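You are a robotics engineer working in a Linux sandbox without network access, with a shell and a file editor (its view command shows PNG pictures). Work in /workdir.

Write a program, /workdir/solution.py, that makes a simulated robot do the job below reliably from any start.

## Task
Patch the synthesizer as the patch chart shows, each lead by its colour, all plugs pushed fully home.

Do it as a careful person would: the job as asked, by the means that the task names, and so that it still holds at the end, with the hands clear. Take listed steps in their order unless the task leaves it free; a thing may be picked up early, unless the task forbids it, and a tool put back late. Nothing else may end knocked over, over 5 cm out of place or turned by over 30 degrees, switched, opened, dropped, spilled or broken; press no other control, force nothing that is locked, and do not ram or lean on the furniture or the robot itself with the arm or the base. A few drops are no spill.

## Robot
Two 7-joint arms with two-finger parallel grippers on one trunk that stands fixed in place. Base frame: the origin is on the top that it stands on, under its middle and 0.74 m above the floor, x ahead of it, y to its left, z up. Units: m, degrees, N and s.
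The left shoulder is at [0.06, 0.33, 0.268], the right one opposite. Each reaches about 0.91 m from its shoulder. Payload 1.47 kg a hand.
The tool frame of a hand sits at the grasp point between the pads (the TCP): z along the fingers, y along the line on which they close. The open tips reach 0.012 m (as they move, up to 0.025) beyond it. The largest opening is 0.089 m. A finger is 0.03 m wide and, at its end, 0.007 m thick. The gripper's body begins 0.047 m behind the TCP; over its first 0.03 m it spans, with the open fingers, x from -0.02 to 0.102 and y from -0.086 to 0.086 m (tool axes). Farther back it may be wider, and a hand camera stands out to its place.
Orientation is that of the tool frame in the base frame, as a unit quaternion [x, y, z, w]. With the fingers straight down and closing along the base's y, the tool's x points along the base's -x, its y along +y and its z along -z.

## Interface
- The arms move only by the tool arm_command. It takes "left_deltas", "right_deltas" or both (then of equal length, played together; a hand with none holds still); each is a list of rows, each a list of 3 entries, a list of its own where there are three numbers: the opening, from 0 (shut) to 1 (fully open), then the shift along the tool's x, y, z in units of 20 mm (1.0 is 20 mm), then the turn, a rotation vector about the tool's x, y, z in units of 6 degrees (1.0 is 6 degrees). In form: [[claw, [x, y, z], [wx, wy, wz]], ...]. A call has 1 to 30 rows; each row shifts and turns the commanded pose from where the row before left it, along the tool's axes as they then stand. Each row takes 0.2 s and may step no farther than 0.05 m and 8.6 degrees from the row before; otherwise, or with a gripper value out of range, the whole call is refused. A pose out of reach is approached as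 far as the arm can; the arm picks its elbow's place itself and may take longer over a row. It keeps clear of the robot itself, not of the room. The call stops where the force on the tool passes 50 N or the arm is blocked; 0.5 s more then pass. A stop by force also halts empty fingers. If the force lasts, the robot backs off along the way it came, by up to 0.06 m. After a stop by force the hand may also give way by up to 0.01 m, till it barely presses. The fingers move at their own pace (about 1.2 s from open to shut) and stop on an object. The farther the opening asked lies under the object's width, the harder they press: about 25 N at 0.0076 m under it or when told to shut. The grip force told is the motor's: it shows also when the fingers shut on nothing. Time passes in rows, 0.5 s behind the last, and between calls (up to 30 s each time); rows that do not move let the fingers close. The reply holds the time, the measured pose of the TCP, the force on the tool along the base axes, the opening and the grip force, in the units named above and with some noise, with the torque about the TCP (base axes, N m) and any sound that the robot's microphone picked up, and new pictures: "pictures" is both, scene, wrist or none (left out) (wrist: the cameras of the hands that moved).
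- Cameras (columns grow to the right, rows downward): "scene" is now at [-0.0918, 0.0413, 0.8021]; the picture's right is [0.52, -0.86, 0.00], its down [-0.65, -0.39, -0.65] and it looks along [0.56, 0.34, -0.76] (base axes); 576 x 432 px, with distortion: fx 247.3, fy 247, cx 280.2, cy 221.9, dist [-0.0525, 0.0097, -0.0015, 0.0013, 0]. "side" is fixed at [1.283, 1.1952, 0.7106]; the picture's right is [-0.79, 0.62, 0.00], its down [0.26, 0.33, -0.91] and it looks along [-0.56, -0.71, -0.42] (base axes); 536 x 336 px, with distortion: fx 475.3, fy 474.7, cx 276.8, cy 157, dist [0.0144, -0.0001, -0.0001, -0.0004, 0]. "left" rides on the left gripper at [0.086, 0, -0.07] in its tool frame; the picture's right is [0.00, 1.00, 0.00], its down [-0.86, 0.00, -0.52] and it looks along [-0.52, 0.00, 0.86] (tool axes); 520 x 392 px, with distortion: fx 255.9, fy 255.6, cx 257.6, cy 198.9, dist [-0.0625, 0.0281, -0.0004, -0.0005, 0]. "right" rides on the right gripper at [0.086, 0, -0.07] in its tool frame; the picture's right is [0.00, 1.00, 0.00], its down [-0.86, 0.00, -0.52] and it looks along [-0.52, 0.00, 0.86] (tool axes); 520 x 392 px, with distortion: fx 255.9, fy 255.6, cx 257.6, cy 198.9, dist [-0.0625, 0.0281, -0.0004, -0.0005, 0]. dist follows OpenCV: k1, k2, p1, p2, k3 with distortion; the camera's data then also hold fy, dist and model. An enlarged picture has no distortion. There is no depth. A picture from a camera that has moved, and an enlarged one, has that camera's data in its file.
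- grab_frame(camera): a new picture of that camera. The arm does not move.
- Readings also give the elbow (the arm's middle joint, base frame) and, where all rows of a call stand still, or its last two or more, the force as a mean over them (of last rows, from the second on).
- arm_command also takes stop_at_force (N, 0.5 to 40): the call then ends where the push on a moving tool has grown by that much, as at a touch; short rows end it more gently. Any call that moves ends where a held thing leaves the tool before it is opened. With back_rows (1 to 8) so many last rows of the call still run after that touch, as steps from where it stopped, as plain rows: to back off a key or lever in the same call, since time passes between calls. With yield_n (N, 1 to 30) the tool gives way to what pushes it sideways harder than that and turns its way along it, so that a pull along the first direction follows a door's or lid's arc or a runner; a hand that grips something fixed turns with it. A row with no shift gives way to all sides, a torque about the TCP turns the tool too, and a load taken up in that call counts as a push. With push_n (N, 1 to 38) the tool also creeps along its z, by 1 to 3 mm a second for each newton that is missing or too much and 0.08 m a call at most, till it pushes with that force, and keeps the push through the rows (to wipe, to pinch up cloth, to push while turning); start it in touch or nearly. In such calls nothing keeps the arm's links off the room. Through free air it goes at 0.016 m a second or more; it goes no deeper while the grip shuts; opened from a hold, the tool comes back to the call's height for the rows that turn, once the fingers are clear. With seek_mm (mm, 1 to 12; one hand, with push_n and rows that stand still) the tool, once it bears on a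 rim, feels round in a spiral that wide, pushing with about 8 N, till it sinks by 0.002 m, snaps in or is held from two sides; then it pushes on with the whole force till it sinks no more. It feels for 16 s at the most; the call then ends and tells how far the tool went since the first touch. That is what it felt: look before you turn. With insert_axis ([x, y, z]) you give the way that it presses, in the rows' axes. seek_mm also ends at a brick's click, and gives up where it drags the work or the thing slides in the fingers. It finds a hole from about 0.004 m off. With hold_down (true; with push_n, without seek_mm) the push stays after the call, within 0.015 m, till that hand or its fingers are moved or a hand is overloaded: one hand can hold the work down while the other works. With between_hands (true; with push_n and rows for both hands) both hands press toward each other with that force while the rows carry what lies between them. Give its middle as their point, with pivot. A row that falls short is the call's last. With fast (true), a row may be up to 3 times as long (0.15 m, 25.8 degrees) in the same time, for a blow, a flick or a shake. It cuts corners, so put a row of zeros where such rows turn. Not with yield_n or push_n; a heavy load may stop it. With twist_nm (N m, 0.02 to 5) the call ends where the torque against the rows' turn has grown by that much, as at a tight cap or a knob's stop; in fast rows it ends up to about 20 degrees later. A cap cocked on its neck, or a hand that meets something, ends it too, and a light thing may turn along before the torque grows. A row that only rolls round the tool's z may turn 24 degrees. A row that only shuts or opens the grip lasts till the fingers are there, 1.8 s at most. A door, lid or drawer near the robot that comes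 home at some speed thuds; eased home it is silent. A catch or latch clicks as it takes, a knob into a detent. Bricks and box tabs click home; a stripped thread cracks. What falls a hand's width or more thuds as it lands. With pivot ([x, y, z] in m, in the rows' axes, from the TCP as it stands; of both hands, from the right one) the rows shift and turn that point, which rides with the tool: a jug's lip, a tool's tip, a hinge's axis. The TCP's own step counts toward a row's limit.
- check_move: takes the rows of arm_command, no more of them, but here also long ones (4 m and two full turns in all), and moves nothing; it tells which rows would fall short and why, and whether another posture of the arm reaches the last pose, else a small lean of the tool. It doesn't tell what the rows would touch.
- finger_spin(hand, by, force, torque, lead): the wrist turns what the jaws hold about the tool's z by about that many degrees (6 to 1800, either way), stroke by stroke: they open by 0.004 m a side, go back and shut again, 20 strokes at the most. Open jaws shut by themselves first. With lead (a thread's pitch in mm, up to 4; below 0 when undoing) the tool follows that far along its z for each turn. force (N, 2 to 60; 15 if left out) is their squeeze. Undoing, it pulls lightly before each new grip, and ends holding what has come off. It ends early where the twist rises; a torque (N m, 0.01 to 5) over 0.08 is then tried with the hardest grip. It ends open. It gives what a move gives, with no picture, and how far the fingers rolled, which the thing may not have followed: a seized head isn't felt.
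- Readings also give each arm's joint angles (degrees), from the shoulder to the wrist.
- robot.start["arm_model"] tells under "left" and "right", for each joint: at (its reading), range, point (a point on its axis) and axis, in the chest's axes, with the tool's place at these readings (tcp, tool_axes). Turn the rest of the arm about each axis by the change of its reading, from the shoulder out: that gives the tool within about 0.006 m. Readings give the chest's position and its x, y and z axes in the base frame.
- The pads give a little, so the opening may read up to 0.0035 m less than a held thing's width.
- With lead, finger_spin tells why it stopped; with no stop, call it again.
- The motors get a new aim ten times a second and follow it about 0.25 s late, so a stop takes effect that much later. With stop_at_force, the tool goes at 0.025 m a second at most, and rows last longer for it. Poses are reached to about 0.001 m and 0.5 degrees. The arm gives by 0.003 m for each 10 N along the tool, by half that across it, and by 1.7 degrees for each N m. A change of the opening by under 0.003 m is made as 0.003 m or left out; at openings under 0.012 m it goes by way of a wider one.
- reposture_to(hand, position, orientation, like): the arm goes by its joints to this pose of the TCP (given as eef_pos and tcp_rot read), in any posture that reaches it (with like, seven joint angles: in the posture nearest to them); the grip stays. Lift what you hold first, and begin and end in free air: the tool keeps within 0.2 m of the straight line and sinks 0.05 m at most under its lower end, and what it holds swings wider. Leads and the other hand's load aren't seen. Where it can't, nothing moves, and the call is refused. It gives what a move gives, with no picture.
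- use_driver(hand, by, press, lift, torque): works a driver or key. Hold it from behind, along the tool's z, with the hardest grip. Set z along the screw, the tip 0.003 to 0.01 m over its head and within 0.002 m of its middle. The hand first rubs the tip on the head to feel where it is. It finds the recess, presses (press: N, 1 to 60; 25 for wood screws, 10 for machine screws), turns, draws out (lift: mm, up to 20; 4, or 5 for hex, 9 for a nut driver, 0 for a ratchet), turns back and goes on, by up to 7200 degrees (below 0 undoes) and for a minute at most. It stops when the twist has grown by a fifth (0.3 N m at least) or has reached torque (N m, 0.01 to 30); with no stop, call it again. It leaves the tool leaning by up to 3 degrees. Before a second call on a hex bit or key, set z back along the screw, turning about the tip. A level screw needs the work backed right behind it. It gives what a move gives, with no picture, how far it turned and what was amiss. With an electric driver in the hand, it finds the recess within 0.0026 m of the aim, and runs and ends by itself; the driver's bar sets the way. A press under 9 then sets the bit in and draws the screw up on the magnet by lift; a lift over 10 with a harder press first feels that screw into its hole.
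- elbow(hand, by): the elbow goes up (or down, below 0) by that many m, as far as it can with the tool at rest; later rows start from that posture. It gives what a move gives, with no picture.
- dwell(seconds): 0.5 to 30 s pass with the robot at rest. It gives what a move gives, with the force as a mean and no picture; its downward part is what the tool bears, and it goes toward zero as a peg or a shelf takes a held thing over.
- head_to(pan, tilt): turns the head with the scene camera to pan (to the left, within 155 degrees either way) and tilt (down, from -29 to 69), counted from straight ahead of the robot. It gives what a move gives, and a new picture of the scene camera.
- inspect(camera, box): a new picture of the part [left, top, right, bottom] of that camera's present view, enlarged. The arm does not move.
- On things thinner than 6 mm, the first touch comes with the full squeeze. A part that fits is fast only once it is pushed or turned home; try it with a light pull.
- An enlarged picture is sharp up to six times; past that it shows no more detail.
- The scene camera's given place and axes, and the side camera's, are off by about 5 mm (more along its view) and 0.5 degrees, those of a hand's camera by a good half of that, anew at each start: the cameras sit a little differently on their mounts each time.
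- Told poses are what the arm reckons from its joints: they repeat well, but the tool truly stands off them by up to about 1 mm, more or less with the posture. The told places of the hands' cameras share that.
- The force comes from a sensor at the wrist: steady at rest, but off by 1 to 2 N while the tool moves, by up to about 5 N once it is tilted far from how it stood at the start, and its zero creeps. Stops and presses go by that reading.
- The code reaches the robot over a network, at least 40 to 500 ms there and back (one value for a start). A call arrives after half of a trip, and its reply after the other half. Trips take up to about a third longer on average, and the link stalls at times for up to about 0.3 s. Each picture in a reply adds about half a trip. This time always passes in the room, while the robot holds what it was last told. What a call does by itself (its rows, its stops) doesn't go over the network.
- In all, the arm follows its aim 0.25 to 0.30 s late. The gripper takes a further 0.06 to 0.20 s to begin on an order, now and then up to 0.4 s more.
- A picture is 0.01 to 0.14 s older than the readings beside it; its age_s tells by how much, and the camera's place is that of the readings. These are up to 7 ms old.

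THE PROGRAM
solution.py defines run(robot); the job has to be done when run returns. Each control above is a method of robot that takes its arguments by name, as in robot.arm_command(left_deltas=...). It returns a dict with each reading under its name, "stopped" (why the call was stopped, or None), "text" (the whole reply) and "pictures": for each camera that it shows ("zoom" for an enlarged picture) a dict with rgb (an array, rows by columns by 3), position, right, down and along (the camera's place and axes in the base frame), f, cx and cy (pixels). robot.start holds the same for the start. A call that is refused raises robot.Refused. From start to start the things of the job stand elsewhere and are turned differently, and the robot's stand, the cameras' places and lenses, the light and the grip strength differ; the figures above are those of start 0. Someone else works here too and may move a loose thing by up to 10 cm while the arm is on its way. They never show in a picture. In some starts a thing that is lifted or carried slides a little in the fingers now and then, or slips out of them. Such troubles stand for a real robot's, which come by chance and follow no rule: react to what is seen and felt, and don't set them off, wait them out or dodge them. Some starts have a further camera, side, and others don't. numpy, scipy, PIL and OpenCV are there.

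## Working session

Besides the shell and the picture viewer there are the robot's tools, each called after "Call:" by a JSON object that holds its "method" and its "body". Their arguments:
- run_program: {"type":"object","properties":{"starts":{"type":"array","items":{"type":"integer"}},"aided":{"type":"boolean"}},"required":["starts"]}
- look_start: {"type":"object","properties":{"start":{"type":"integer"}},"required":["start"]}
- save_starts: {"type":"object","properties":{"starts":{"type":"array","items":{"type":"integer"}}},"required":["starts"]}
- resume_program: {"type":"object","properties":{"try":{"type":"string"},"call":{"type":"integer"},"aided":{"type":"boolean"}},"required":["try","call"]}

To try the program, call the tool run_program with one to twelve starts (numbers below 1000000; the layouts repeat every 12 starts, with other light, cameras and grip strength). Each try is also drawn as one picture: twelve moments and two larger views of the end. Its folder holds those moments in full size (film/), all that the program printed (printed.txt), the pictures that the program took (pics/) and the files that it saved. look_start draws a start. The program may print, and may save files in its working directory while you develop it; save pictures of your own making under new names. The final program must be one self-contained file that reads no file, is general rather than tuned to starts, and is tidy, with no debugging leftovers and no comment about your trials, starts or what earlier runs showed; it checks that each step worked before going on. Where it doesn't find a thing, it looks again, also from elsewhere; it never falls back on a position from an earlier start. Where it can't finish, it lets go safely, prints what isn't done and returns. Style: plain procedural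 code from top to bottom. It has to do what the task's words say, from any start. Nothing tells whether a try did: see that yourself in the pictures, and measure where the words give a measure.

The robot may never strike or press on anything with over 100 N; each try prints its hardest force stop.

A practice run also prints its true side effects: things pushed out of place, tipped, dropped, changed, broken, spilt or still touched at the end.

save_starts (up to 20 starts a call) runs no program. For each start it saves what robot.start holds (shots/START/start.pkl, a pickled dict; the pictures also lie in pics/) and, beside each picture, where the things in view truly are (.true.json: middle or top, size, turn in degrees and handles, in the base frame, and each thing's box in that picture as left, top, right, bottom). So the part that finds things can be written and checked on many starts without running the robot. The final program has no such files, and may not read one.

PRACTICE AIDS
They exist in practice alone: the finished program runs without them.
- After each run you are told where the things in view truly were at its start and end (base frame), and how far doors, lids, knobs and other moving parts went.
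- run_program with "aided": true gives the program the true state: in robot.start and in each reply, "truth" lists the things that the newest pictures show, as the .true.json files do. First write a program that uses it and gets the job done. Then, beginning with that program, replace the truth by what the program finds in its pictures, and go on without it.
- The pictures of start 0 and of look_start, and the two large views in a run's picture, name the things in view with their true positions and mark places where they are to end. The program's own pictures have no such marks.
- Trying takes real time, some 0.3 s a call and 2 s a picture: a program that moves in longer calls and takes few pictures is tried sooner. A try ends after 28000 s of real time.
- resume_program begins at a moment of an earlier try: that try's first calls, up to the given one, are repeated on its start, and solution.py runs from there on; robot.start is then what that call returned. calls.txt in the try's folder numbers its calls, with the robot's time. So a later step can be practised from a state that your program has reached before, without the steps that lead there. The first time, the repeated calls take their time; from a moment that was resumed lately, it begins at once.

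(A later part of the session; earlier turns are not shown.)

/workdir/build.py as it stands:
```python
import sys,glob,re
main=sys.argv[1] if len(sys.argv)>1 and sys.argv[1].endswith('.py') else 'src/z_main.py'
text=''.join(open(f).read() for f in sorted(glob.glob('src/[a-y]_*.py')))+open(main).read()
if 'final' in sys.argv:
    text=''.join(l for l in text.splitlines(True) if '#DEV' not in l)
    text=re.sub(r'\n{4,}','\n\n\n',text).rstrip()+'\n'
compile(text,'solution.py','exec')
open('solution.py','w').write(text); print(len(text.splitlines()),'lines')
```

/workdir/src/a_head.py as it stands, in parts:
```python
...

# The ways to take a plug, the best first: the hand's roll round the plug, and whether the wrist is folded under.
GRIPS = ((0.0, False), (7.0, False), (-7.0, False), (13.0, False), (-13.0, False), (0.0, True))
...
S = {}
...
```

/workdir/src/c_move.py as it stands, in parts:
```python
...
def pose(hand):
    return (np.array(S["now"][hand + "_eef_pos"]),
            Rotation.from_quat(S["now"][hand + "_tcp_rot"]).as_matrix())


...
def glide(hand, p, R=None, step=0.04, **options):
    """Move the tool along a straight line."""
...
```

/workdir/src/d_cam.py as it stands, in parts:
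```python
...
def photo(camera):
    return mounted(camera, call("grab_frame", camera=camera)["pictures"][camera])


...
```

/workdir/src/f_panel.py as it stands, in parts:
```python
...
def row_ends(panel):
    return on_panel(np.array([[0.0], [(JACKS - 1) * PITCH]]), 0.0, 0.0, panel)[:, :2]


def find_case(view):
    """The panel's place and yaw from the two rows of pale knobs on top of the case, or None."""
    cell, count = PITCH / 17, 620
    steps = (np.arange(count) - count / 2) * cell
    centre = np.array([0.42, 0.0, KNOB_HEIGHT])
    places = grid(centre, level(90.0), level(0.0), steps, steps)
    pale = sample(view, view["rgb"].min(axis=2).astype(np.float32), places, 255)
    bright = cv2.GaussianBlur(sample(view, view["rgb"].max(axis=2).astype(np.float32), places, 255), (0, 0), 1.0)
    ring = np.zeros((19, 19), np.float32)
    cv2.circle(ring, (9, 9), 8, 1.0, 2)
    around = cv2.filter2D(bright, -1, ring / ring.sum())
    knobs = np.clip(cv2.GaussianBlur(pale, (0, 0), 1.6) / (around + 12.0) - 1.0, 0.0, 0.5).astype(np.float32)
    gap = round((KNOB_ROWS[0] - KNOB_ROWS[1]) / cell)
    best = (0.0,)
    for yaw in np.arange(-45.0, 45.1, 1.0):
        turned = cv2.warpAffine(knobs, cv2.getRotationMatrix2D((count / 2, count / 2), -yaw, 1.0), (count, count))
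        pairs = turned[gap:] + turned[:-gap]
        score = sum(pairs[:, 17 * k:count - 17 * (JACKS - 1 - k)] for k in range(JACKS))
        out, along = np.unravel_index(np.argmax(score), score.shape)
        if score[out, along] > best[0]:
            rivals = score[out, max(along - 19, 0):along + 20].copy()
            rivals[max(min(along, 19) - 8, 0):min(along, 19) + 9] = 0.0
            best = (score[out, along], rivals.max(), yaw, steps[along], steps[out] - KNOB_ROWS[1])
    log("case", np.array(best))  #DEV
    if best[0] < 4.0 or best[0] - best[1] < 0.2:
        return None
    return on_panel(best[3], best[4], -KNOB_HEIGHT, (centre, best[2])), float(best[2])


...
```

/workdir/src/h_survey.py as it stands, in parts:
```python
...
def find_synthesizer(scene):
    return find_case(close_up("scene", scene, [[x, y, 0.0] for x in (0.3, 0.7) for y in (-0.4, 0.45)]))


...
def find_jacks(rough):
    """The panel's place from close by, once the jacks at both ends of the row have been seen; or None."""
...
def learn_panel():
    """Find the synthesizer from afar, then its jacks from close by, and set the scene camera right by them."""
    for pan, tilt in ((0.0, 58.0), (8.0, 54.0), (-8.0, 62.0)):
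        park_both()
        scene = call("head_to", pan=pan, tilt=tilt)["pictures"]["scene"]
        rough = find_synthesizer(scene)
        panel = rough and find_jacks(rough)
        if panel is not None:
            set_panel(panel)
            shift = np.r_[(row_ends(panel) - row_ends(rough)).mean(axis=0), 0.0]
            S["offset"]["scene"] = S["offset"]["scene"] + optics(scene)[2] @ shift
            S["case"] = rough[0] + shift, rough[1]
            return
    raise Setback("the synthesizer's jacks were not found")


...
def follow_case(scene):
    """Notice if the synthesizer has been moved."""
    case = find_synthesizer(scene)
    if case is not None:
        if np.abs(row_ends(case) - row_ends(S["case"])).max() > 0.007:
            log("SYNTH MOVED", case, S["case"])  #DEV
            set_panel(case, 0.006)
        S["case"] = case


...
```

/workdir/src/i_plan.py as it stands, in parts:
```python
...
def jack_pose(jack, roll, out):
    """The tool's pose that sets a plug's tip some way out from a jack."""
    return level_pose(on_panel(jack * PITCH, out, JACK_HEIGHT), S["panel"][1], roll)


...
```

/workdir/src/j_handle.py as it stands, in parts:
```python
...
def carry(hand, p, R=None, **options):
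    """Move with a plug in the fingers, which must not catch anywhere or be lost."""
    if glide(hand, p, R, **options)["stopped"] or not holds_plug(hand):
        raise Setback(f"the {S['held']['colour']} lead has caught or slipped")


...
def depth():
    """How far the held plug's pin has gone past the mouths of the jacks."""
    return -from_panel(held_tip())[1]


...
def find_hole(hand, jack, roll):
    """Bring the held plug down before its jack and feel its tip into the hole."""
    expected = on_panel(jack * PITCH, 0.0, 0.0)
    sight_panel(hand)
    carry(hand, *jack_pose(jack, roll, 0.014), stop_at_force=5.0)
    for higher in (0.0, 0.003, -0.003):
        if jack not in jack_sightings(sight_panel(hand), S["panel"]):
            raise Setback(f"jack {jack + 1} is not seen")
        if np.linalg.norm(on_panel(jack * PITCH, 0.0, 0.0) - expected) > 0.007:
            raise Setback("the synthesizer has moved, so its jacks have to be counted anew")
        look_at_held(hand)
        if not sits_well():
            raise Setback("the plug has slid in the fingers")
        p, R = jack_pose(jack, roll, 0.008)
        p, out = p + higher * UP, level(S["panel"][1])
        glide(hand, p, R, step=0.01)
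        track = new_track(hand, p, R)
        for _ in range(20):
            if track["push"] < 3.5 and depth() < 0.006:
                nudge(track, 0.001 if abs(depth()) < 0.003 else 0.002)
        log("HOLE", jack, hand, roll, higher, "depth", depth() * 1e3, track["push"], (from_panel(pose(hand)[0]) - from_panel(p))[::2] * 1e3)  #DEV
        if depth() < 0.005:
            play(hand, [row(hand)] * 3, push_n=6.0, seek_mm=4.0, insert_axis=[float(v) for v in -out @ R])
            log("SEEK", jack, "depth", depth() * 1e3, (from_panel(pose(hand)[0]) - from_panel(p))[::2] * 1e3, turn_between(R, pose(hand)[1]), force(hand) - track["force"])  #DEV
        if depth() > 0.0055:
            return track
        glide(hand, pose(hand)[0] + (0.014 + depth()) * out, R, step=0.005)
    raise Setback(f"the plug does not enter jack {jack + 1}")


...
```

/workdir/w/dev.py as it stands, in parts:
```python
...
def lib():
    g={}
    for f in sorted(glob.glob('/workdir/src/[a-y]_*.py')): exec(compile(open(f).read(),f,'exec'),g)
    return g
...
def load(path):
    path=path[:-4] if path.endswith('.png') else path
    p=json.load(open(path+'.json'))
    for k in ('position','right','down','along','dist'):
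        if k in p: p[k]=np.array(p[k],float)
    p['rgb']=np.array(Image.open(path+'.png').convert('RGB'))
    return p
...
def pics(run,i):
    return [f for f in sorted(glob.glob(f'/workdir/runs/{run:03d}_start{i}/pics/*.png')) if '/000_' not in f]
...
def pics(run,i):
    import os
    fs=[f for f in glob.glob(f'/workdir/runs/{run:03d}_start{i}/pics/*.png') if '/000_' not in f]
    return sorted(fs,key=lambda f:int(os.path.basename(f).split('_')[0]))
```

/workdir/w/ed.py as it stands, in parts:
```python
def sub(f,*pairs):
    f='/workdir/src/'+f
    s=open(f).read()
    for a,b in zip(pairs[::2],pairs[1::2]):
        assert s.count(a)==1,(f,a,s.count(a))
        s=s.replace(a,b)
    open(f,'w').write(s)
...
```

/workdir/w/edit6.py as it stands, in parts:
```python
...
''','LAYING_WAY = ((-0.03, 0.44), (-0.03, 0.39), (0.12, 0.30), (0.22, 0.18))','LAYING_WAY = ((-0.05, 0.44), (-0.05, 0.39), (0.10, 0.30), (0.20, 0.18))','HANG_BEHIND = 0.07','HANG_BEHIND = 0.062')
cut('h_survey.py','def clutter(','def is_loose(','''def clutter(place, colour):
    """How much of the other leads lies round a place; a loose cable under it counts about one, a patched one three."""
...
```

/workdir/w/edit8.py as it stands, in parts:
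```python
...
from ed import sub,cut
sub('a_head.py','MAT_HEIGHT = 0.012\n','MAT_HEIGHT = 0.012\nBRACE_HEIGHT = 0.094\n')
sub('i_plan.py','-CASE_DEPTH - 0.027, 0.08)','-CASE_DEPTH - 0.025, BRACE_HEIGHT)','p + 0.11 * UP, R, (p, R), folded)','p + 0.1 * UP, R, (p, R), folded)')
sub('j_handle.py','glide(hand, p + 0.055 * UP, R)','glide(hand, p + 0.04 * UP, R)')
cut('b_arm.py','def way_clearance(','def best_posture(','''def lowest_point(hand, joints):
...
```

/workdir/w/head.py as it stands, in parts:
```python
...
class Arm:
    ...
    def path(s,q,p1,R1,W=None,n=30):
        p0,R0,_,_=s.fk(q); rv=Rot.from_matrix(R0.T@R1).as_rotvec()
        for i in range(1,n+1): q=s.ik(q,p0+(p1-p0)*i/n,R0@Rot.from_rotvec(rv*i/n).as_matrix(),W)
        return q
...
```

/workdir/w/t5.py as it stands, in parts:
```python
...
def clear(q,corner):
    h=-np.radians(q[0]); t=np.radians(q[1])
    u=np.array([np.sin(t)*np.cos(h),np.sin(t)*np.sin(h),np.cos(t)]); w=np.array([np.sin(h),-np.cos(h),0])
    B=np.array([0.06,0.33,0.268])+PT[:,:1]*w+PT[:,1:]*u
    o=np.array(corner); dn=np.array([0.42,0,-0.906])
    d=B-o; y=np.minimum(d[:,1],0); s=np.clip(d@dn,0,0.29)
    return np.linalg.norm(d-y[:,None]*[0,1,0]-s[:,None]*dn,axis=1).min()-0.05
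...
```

```bash
cd /workdir && python3 - <<'E'
import sys; sys.path.insert(0,'w')
from ed import sub,cut
sub('j_handle.py','carry(hand, *jack_pose(jack, roll, 0.014), stop_at_force=5.0)','carry(hand, *jack_pose(jack, roll, SIGHT_GAP), stop_at_force=5.0)',
 'glide(hand, pose(hand)[0] + (0.014 + depth()) * out, R, step=0.005)','glide(hand, pose(hand)[0] + (SIGHT_GAP + depth()) * out, R, step=0.005)')
sub('a_head.py','''# The ways to take a plug, the best first''','''# How far from its jack a held plug's tip stays for the hand's camera to see past it.
SIGHT_GAP = 0.018

# The ways to take a plug, the best first''')
sub('h_survey.py','''        panel = rough and find_jacks(rough)
        if panel is not None:
''','''        panel = rough and find_jacks(rough)
        again = panel and find_synthesizer(photo("scene"))
        if again and not has_moved(again, rough):
''','''        if np.abs(row_ends(case) - row_ends(S["case"])).max() > 0.007:
''','''        if has_moved(case, S["case"]):
''')
sub('f_panel.py','''def find_case(view):''','''def has_moved(panel, earlier):
    return np.abs(row_ends(panel) - row_ends(earlier)).max() > 0.007


def find_case(view):''')
E
sed -n '/^def jack_posture/,/^def next_lead/p' src/i_plan.py | head -80
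```

```text
def jack_posture(hand, jack):
    """The least roll with which a hand reaches a jack while the other one braces, and its posture above it; or None."""
    for roll in -SIDE[hand] * np.array([0.0, 10.0, 18.0]):
        p, R = jack_pose(jack, roll, 0.012)
        joints = best_posture(hand, np.r_[p[:2], CARRY_HEIGHT], R, (p, R))
        if joints is not None:
            entered = follow(hand, joints, *jack_pose(jack, roll, -0.007))
            if entered is not None and next(brace_postures(OTHER[hand], jack, entered), None):
                return roll, joints
    return None


def bend(plug, plugs):
    """To which side of a plug, along the row of jacks once it faces the panel, the rest of its lead lies."""
    for other in plugs:
        if other is not plug:
            return float(np.sign(np.cross(plug["axis"], other["centre"] - plug["centre"])[2]))
    return 0.0


def choose_job(plugs):
    """Which hand takes which plug toward which jack, and along which way it lays the lead if need be; or None."""
    if not plugs:
        return None
    jobs, colour = [], plugs[0]["colour"]
    jacks = open_jacks(colour)
    reaches = {(hand, jack): jack_posture(hand, jack) for hand in HANDS for jack in jacks}
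    for hand in HANDS:
        grips = [best_grip(hand, plug) for plug in plugs]
        for jack in jacks if any(grips) else []:
            reach = reaches[hand, jack]
            spot = choose_spot(colour, hand, jack, reaches) if len(jacks) == 2 else (0.0, None)
            for plug, grip in zip(plugs, grips):
                if grip and spot:
                    crossed = bend(plug, plugs) * (np.mean(jacks) - jack) < 0
                    cost = (3.0 * tries(plug, hand) + 2.0 * tries(plug) + min(clutter(plug["centre"], colour), 2.0)
                            + 2.0 * max(3.3 - plug["likeness"], 0.0) - SIDE[hand] * plug["centre"][1]
                            + 0.1 * abs(grip[0]) + 3.0 * grip[1] + (0.05 * abs(reach[0]) if reach else 7.0)
                            + 2.5 * S["missed"].count((hand, jack)) + 0.7 * crossed + spot[0])
                    jobs.append((cost, {"hand": hand, "plug": plug, "grip": grip, "jack": jack, "way": spot[1]}))
    return min(jobs, key=lambda job: job[0])[1] if jobs else None


def tethers(colour):
    """Where a lead's cable leaves those of its plugs that are in their jacks."""
    return [on_panel(jack * PITCH, SLEEVE_END - COLLAR, JACK_HEIGHT)
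            for jack in S["jacks"][colour] if jack in S["home"]]


def clear_places(colour, near, leash):
    """Places on the mat within some length of a lead's patched plug; clear ones near a place come first."""
    places = [on_panel(along, out, 0.03) for along in np.arange(-0.05, 0.5, 0.02) for out in (0.12, 0.14)]
    places = [place for place in places if all(np.linalg.norm(place - end) < leash for end in tethers(colour))]
    return sorted(places, key=lambda place: clutter(place, colour) + 2.5 * np.linalg.norm(place - near))


def choose_spot(colour, hand, jack, reaches):
    """How good the best place is to lay a lead's second plug while the first goes to a jack, and the way; or None."""
    other, yaw = sum(S["jacks"][colour]) - jack, S["panel"][1]
    spots = []
    for along in np.arange(-0.05, JACKS * PITCH + 0.01, 0.02):
        distance = jack * PITCH - along
        for out in (0.10, 0.13):
            if 0.09 < abs(distance) < 0.27:
                crowd = sum(clutter(on_panel(along - np.sign(distance) * ahead, out, 0.0), colour)
                            for ahead in (-0.025, 0.005, 0.035))
                crossed = distance * (jack - other) < 0
                spots.append((crowd + 4.0 * abs(abs(distance) - 0.2) + 0.6 * crossed, along, out, np.sign(distance)))
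    best = None
    for cost, along, out, toward in sorted(spots)[:14]:
        if best and cost > best[0]:
            break
        places = [on_panel(along + toward * onward, out - HANG_BEHIND, height) for onward, height, _ in LAYING_WAY]
        way = [leaning_posture(hand, place, yaw) for place in places]
        laid = {"centre": on_panel(along, out, LYING_HEIGHTS[1]), "axis": toward * level(yaw + 90.0)}
        usable = any(reaches[user, other] and grip_posture(user, laid, GRIPS[0]) is not None for user in HANDS)
        if usable and all(joints is not None for joints in way):
            cost += 3.0 * (1.0 + forward(hand, way[0])[1][2, 2])
            log("spot", colour, hand, jack, along, out, cost)  #DEV
            if best is None or cost < best[0]:
```

```bash
cd /workdir && cat > w/t64.py <<'E'
import sys,os,re; sys.path.insert(0,'w')
from dev import *
g=lib(); logs=[]; g['log']=lambda *a: logs.append(a)
S=g['S']; S['home']={}
rows=[]
for run in (21,27,35):
  for d in sorted(glob.glob('runs/%03d_start*'%run)):
    st=int(d.split('start')[1]); P=pics(run,st); out=[]
    for k in (2,3):
        v=load(P[k]); R=g['tool_down'](0.0); p=v['position']-R@[0.086,0,-0.07]; logs.clear()
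        o=g['camera_offset'](v,p,R); out.append(([round(l[1],2) for l in logs],None if o is None else np.round(o*1e3,1).tolist()))
    # repeatability of the case from one scene picture to the next
    k=[f.split('_')[-1][:-4] for f in P]
    cs=[]
    for i in [i for i in range(len(P)-1) if k[i]=='scene'][:6]:
        logs.clear(); c=g['find_case'](load(P[i+1])); cs.append((c,logs[-1][1][0]-logs[-1][1][1]))
    mv=max(np.abs(g['row_ends'](c)-g['row_ends'](cs[0][0])).max() for c,_ in cs if c)
    print(st,out,'case drift %.1f'%(mv*1e3),'none',sum(c is None for c,_ in cs),'margin %.2f'%min(m for _,m in cs))
E
python3 w/t64.py
```

```text
109 [([0.9, 0.93], [0.8, 1.8, 3.1]), ([0.82, 0.82], [-0.2, 3.2, 3.1])] case drift 0.0 none 0 margin 1.00
115 [([0.92, 0.93], [1.0, 2.4, 1.3]), ([0.95, 0.92], [0.0, 0.0, -3.1])] case drift 0.0 none 0 margin 1.00
117 [([0.94, 0.96], [-0.5, 0.0, -1.7]), ([0.93, 0.93], [-0.5, 2.1, -1.2])] case drift 0.0 none 0 margin 1.00
119 [([0.9, 0.93], [-0.9, -1.2, 5.9]), ([0.95, 0.93], [1.2, 2.3, -1.2])] case drift 0.0 none 0 margin 1.00
128 [([0.95, 0.96], [-1.7, -0.2, -8.0]), ([0.96, 0.93], [2.8, -0.2, 0.1])] case drift 0.0 none 0 margin 1.00
132 [([0.87, 0.92], [-1.4, 2.1, 3.5]), ([0.93, 0.91], [-0.8, 0.8, 1.0])] case drift 2.0 none 0 margin 1.00
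10878 [([0.88, 0.89], [2.5, 0.7, 6.3]), ([0.94, 0.93], [-1.4, 0.2, -1.6])] case drift 0.0 none 0 margin 1.00
12091 [([0.92, 0.96], [-1.8, -1.4, 2.1]), ([0.96, 0.92], [0.8, -1.3, -1.6])] case drift 2.0 none 0 margin 1.00
13304 [([0.82, 0.93], [-0.1, -1.3, 5.8]), ([0.92, 0.95], [-3.9, -1.7, 1.2])] case drift 2.0 none 0 margin 1.00
14517 [([0.93, 0.96], [0.6, 1.3, -3.3]), ([0.93, 0.89], [1.9, 0.3, 4.0])] case drift 0.0 none 0 margin 1.00
15730 [([0.91, 0.96], [-1.5, -3.2, -0.8]), ([0.91, 0.87], [1.0, 3.6, 2.1])] case drift 0.0 none 0 margin 1.00
16943 [([0.91, 0.95], [1.0, 0.7, -5.1]), ([0.85, 0.84], [-0.3, 1.4, 2.9])] case drift 2.0 none 0 margin 1.00
3600 [([0.86, 0.9], [2.9, 1.5, 2.8]), ([0.94, 0.91], [1.3, 1.4, -2.5])] case drift 2.0 none 0 margin 1.00
4813 [([0.95, 0.96], [-2.2, -0.3, -4.3]), ([0.93, 0.9], [-0.1, -2.3, 2.7])] case drift 2.0 none 0 margin 1.00
6026 [([0.96, 0.97], [-0.3, -3.8, -4.5]), ([0.93, 0.92], [-0.3, -3.1, 0.0])] case drift 0.0 none 0 margin 1.00
7239 [([0.91, 0.95], [1.4, -0.2, -2.8]), ([0.95, 0.94], [-0.0, -3.4, 0.2])] case drift 4.0 none 0 margin 0.95
8452 [([0.94, 0.94], [-1.0, -0.3, -2.8]), ([0.96, 0.93], [1.8, 0.6, -1.0])] case drift 0.0 none 0 margin 1.00
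9665 [([0.96, 0.96], [-1.0, 0.6, -5.5]), ([0.94, 0.9], [1.0, -1.6, -0.4])] case drift 2.0 none 0 margin 1.00
108836 [([0.78, 0.94], [-3.2, -1.1, 3.8]), ([0.91, 0.87], [0.3, 3.7, -0.4])] case drift 2.0 none 0 margin 1.00
119889 [([0.8, 0.94], [-1.9, -1.8, 1.0]), ([0.89, 0.88], [-3.1, -0.3, 0.6])] case drift 2.0 none 0 margin 1.00
130942 [([0.91, 0.94], [-0.5, 3.2, -2.3]), ([0.95, 0.93], [1.6, -0.0, -2.8])] case drift 2.1 none 0 margin 1.00
141995 [([0.9, 0.93], [0.5, -0.4, 5.1]), ([0.93, 0.9], [0.6, 0.1, 2.8])] case drift 0.0 none 0 margin 1.00
20412 [([0.86, 0.93], [-2.4, 2.6, 4.0]), ([0.92, 0.87], [1.4, 0.6, -3.8])] case drift 0.0 none 0 margin 1.00
31465 [([0.86, 0.94], [-0.4, -1.2, -0.9]), ([0.9, 0.87], [0.8, 0.6, -0.2])] case drift 0.0 none 0 margin 1.00
42518 [([0.95, 0.96], [-0.9, -3.7, -3.8]), ([0.94, 0.95], [-5.8, -0.9, -1.4])] case drift 6.2 none 0 margin 0.98
53571 [([0.85, 0.96], [-2.1, -1.8, 2.5]), ([0.95, 0.94], [-1.1, 1.5, -1.8])] case drift 0.0 none 0 margin 1.00
64624 [([0.96, 0.94], [0.5, -0.9, -1.1]), ([0.96, 0.95], [-1.5, 0.0, -5.7])] case drift 2.0 none 0 margin 0.98
75677 [([0.82, 0.95], [-3.7, -0.4, 2.4]), ([0.94, 0.9], [0.5, 0.9, -2.2])] case drift 0.0 none 0 margin 0.96
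86730 [([0.77, 0.89], [0.1, 1.5, 4.7]), ([0.94, 0.9], [2.3, -2.5, -6.5])] case drift 2.0 none 0 margin 1.00
97783 [([0.93, 0.95], [0.2, -0.3, 0.4]), ([0.91, 0.92], [-1.9, -3.7, 4.5])] case drift 2.0 none 0 margin 1.00
```

```bash
cd /workdir && python3 build.py final && diff w/final_v1.py solution.py; grep -c "DEV" solution.py; grep -nE "log\(|trace\(|open\(|pickle|truth" solution.py; awk 'length>120' solution.py | wc -l; python3 -m pyflakes solution.py 2>&1 | head; python3 -c "import ast;ast.parse(open('solution.py').read());print('ok')"; cp solution.py w/final_v2.py
```

```text
1721 lines
69a70,72
> # How far from its jack a held plug's tip stays for the hand's camera to see past it.
> SIGHT_GAP = 0.018
> 
638a642,645
> def has_moved(panel, earlier):
>     return np.abs(row_ends(panel) - row_ends(earlier)).max() > 0.007
> 
> 
921a929,947
> def find_jacks(rough):
>     """The panel's place from close by, once the jacks at both ends of the row have been seen; or None."""
>     views = []
>     guesses = [(on_panel(along, out, 0.0, rough), rough[1])
>                for along in (0.0, 0.012) for out in (0.0, 0.012, -0.012, 0.024, -0.024)]
>     for hand, aside in (("left", 0.1), ("right", 0.1), ("left", 0.14), ("right", 0.14)):
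>         set_grip(hand, GRIP_OPENING)
>         view = look_from(hand, on_panel(0.22 + aside * SIDE[hand], 0.12, 0.2, rough), rough[1])
>         views.append(view)
>         park(hand)
>         panel = next(filter(None, (fit_panel(view, guess, 0.02, 5) for guess in guesses)), None)
>         if panel is not None:
>             panel = fit_panel(view, panel, 0.02, 5) or panel
>             if {0, JACKS - 1} <= {jack for other in views for jack in jack_sightings(other, panel)}:
>                 return panel
>             guesses.insert(0, panel)
>     return None
> 
> 
928,940c954,961
<         if rough is None:
<             continue
<         for hand in HANDS:
<             view = look_from(hand, on_panel(0.22 + 0.1 * SIDE[hand], 0.12, 0.2, rough), rough[1])
<             park(hand)
<             for out in (0.0, 0.012, -0.012, 0.024, -0.024):
<                 panel = fit_panel(view, (on_panel(0.0, out, 0.0, rough), rough[1]), 0.02, 5)
<                 if panel is not None:
<                     set_panel(fit_panel(view, panel, 0.02, 5) or panel)
<                     shift = (row_ends(S["panel"]) - row_ends(rough)).mean(axis=0)
<                     S["offset"]["scene"] = optics(scene)[2] @ np.r_[shift, 0.0]
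<                     S["case"] = rough[0] + np.r_[shift, 0.0], rough[1]
<                     return
---
>         panel = rough and find_jacks(rough)
>         again = panel and find_synthesizer(photo("scene"))
>         if again and not has_moved(again, rough):
>             set_panel(panel)
>             shift = np.r_[(row_ends(panel) - row_ends(rough)).mean(axis=0), 0.0]
>             S["offset"]["scene"] = S["offset"]["scene"] + optics(scene)[2] @ shift
>             S["case"] = rough[0] + shift, rough[1]
>             return
961c982
<         if np.abs(row_ends(case) - row_ends(S["case"])).max() > 0.007:
---
>         if has_moved(case, S["case"]):
1474c1495
<     carry(hand, *jack_pose(jack, roll, 0.014), stop_at_force=5.0)
---
>     carry(hand, *jack_pose(jack, roll, SIGHT_GAP), stop_at_force=5.0)
1494c1515
<         glide(hand, pose(hand)[0] + (0.014 + depth()) * out, R, step=0.005)
---
>         glide(hand, pose(hand)[0] + (SIGHT_GAP + depth()) * out, R, step=0.005)
0
0
python3.13: No module named pyflakes
ok
```

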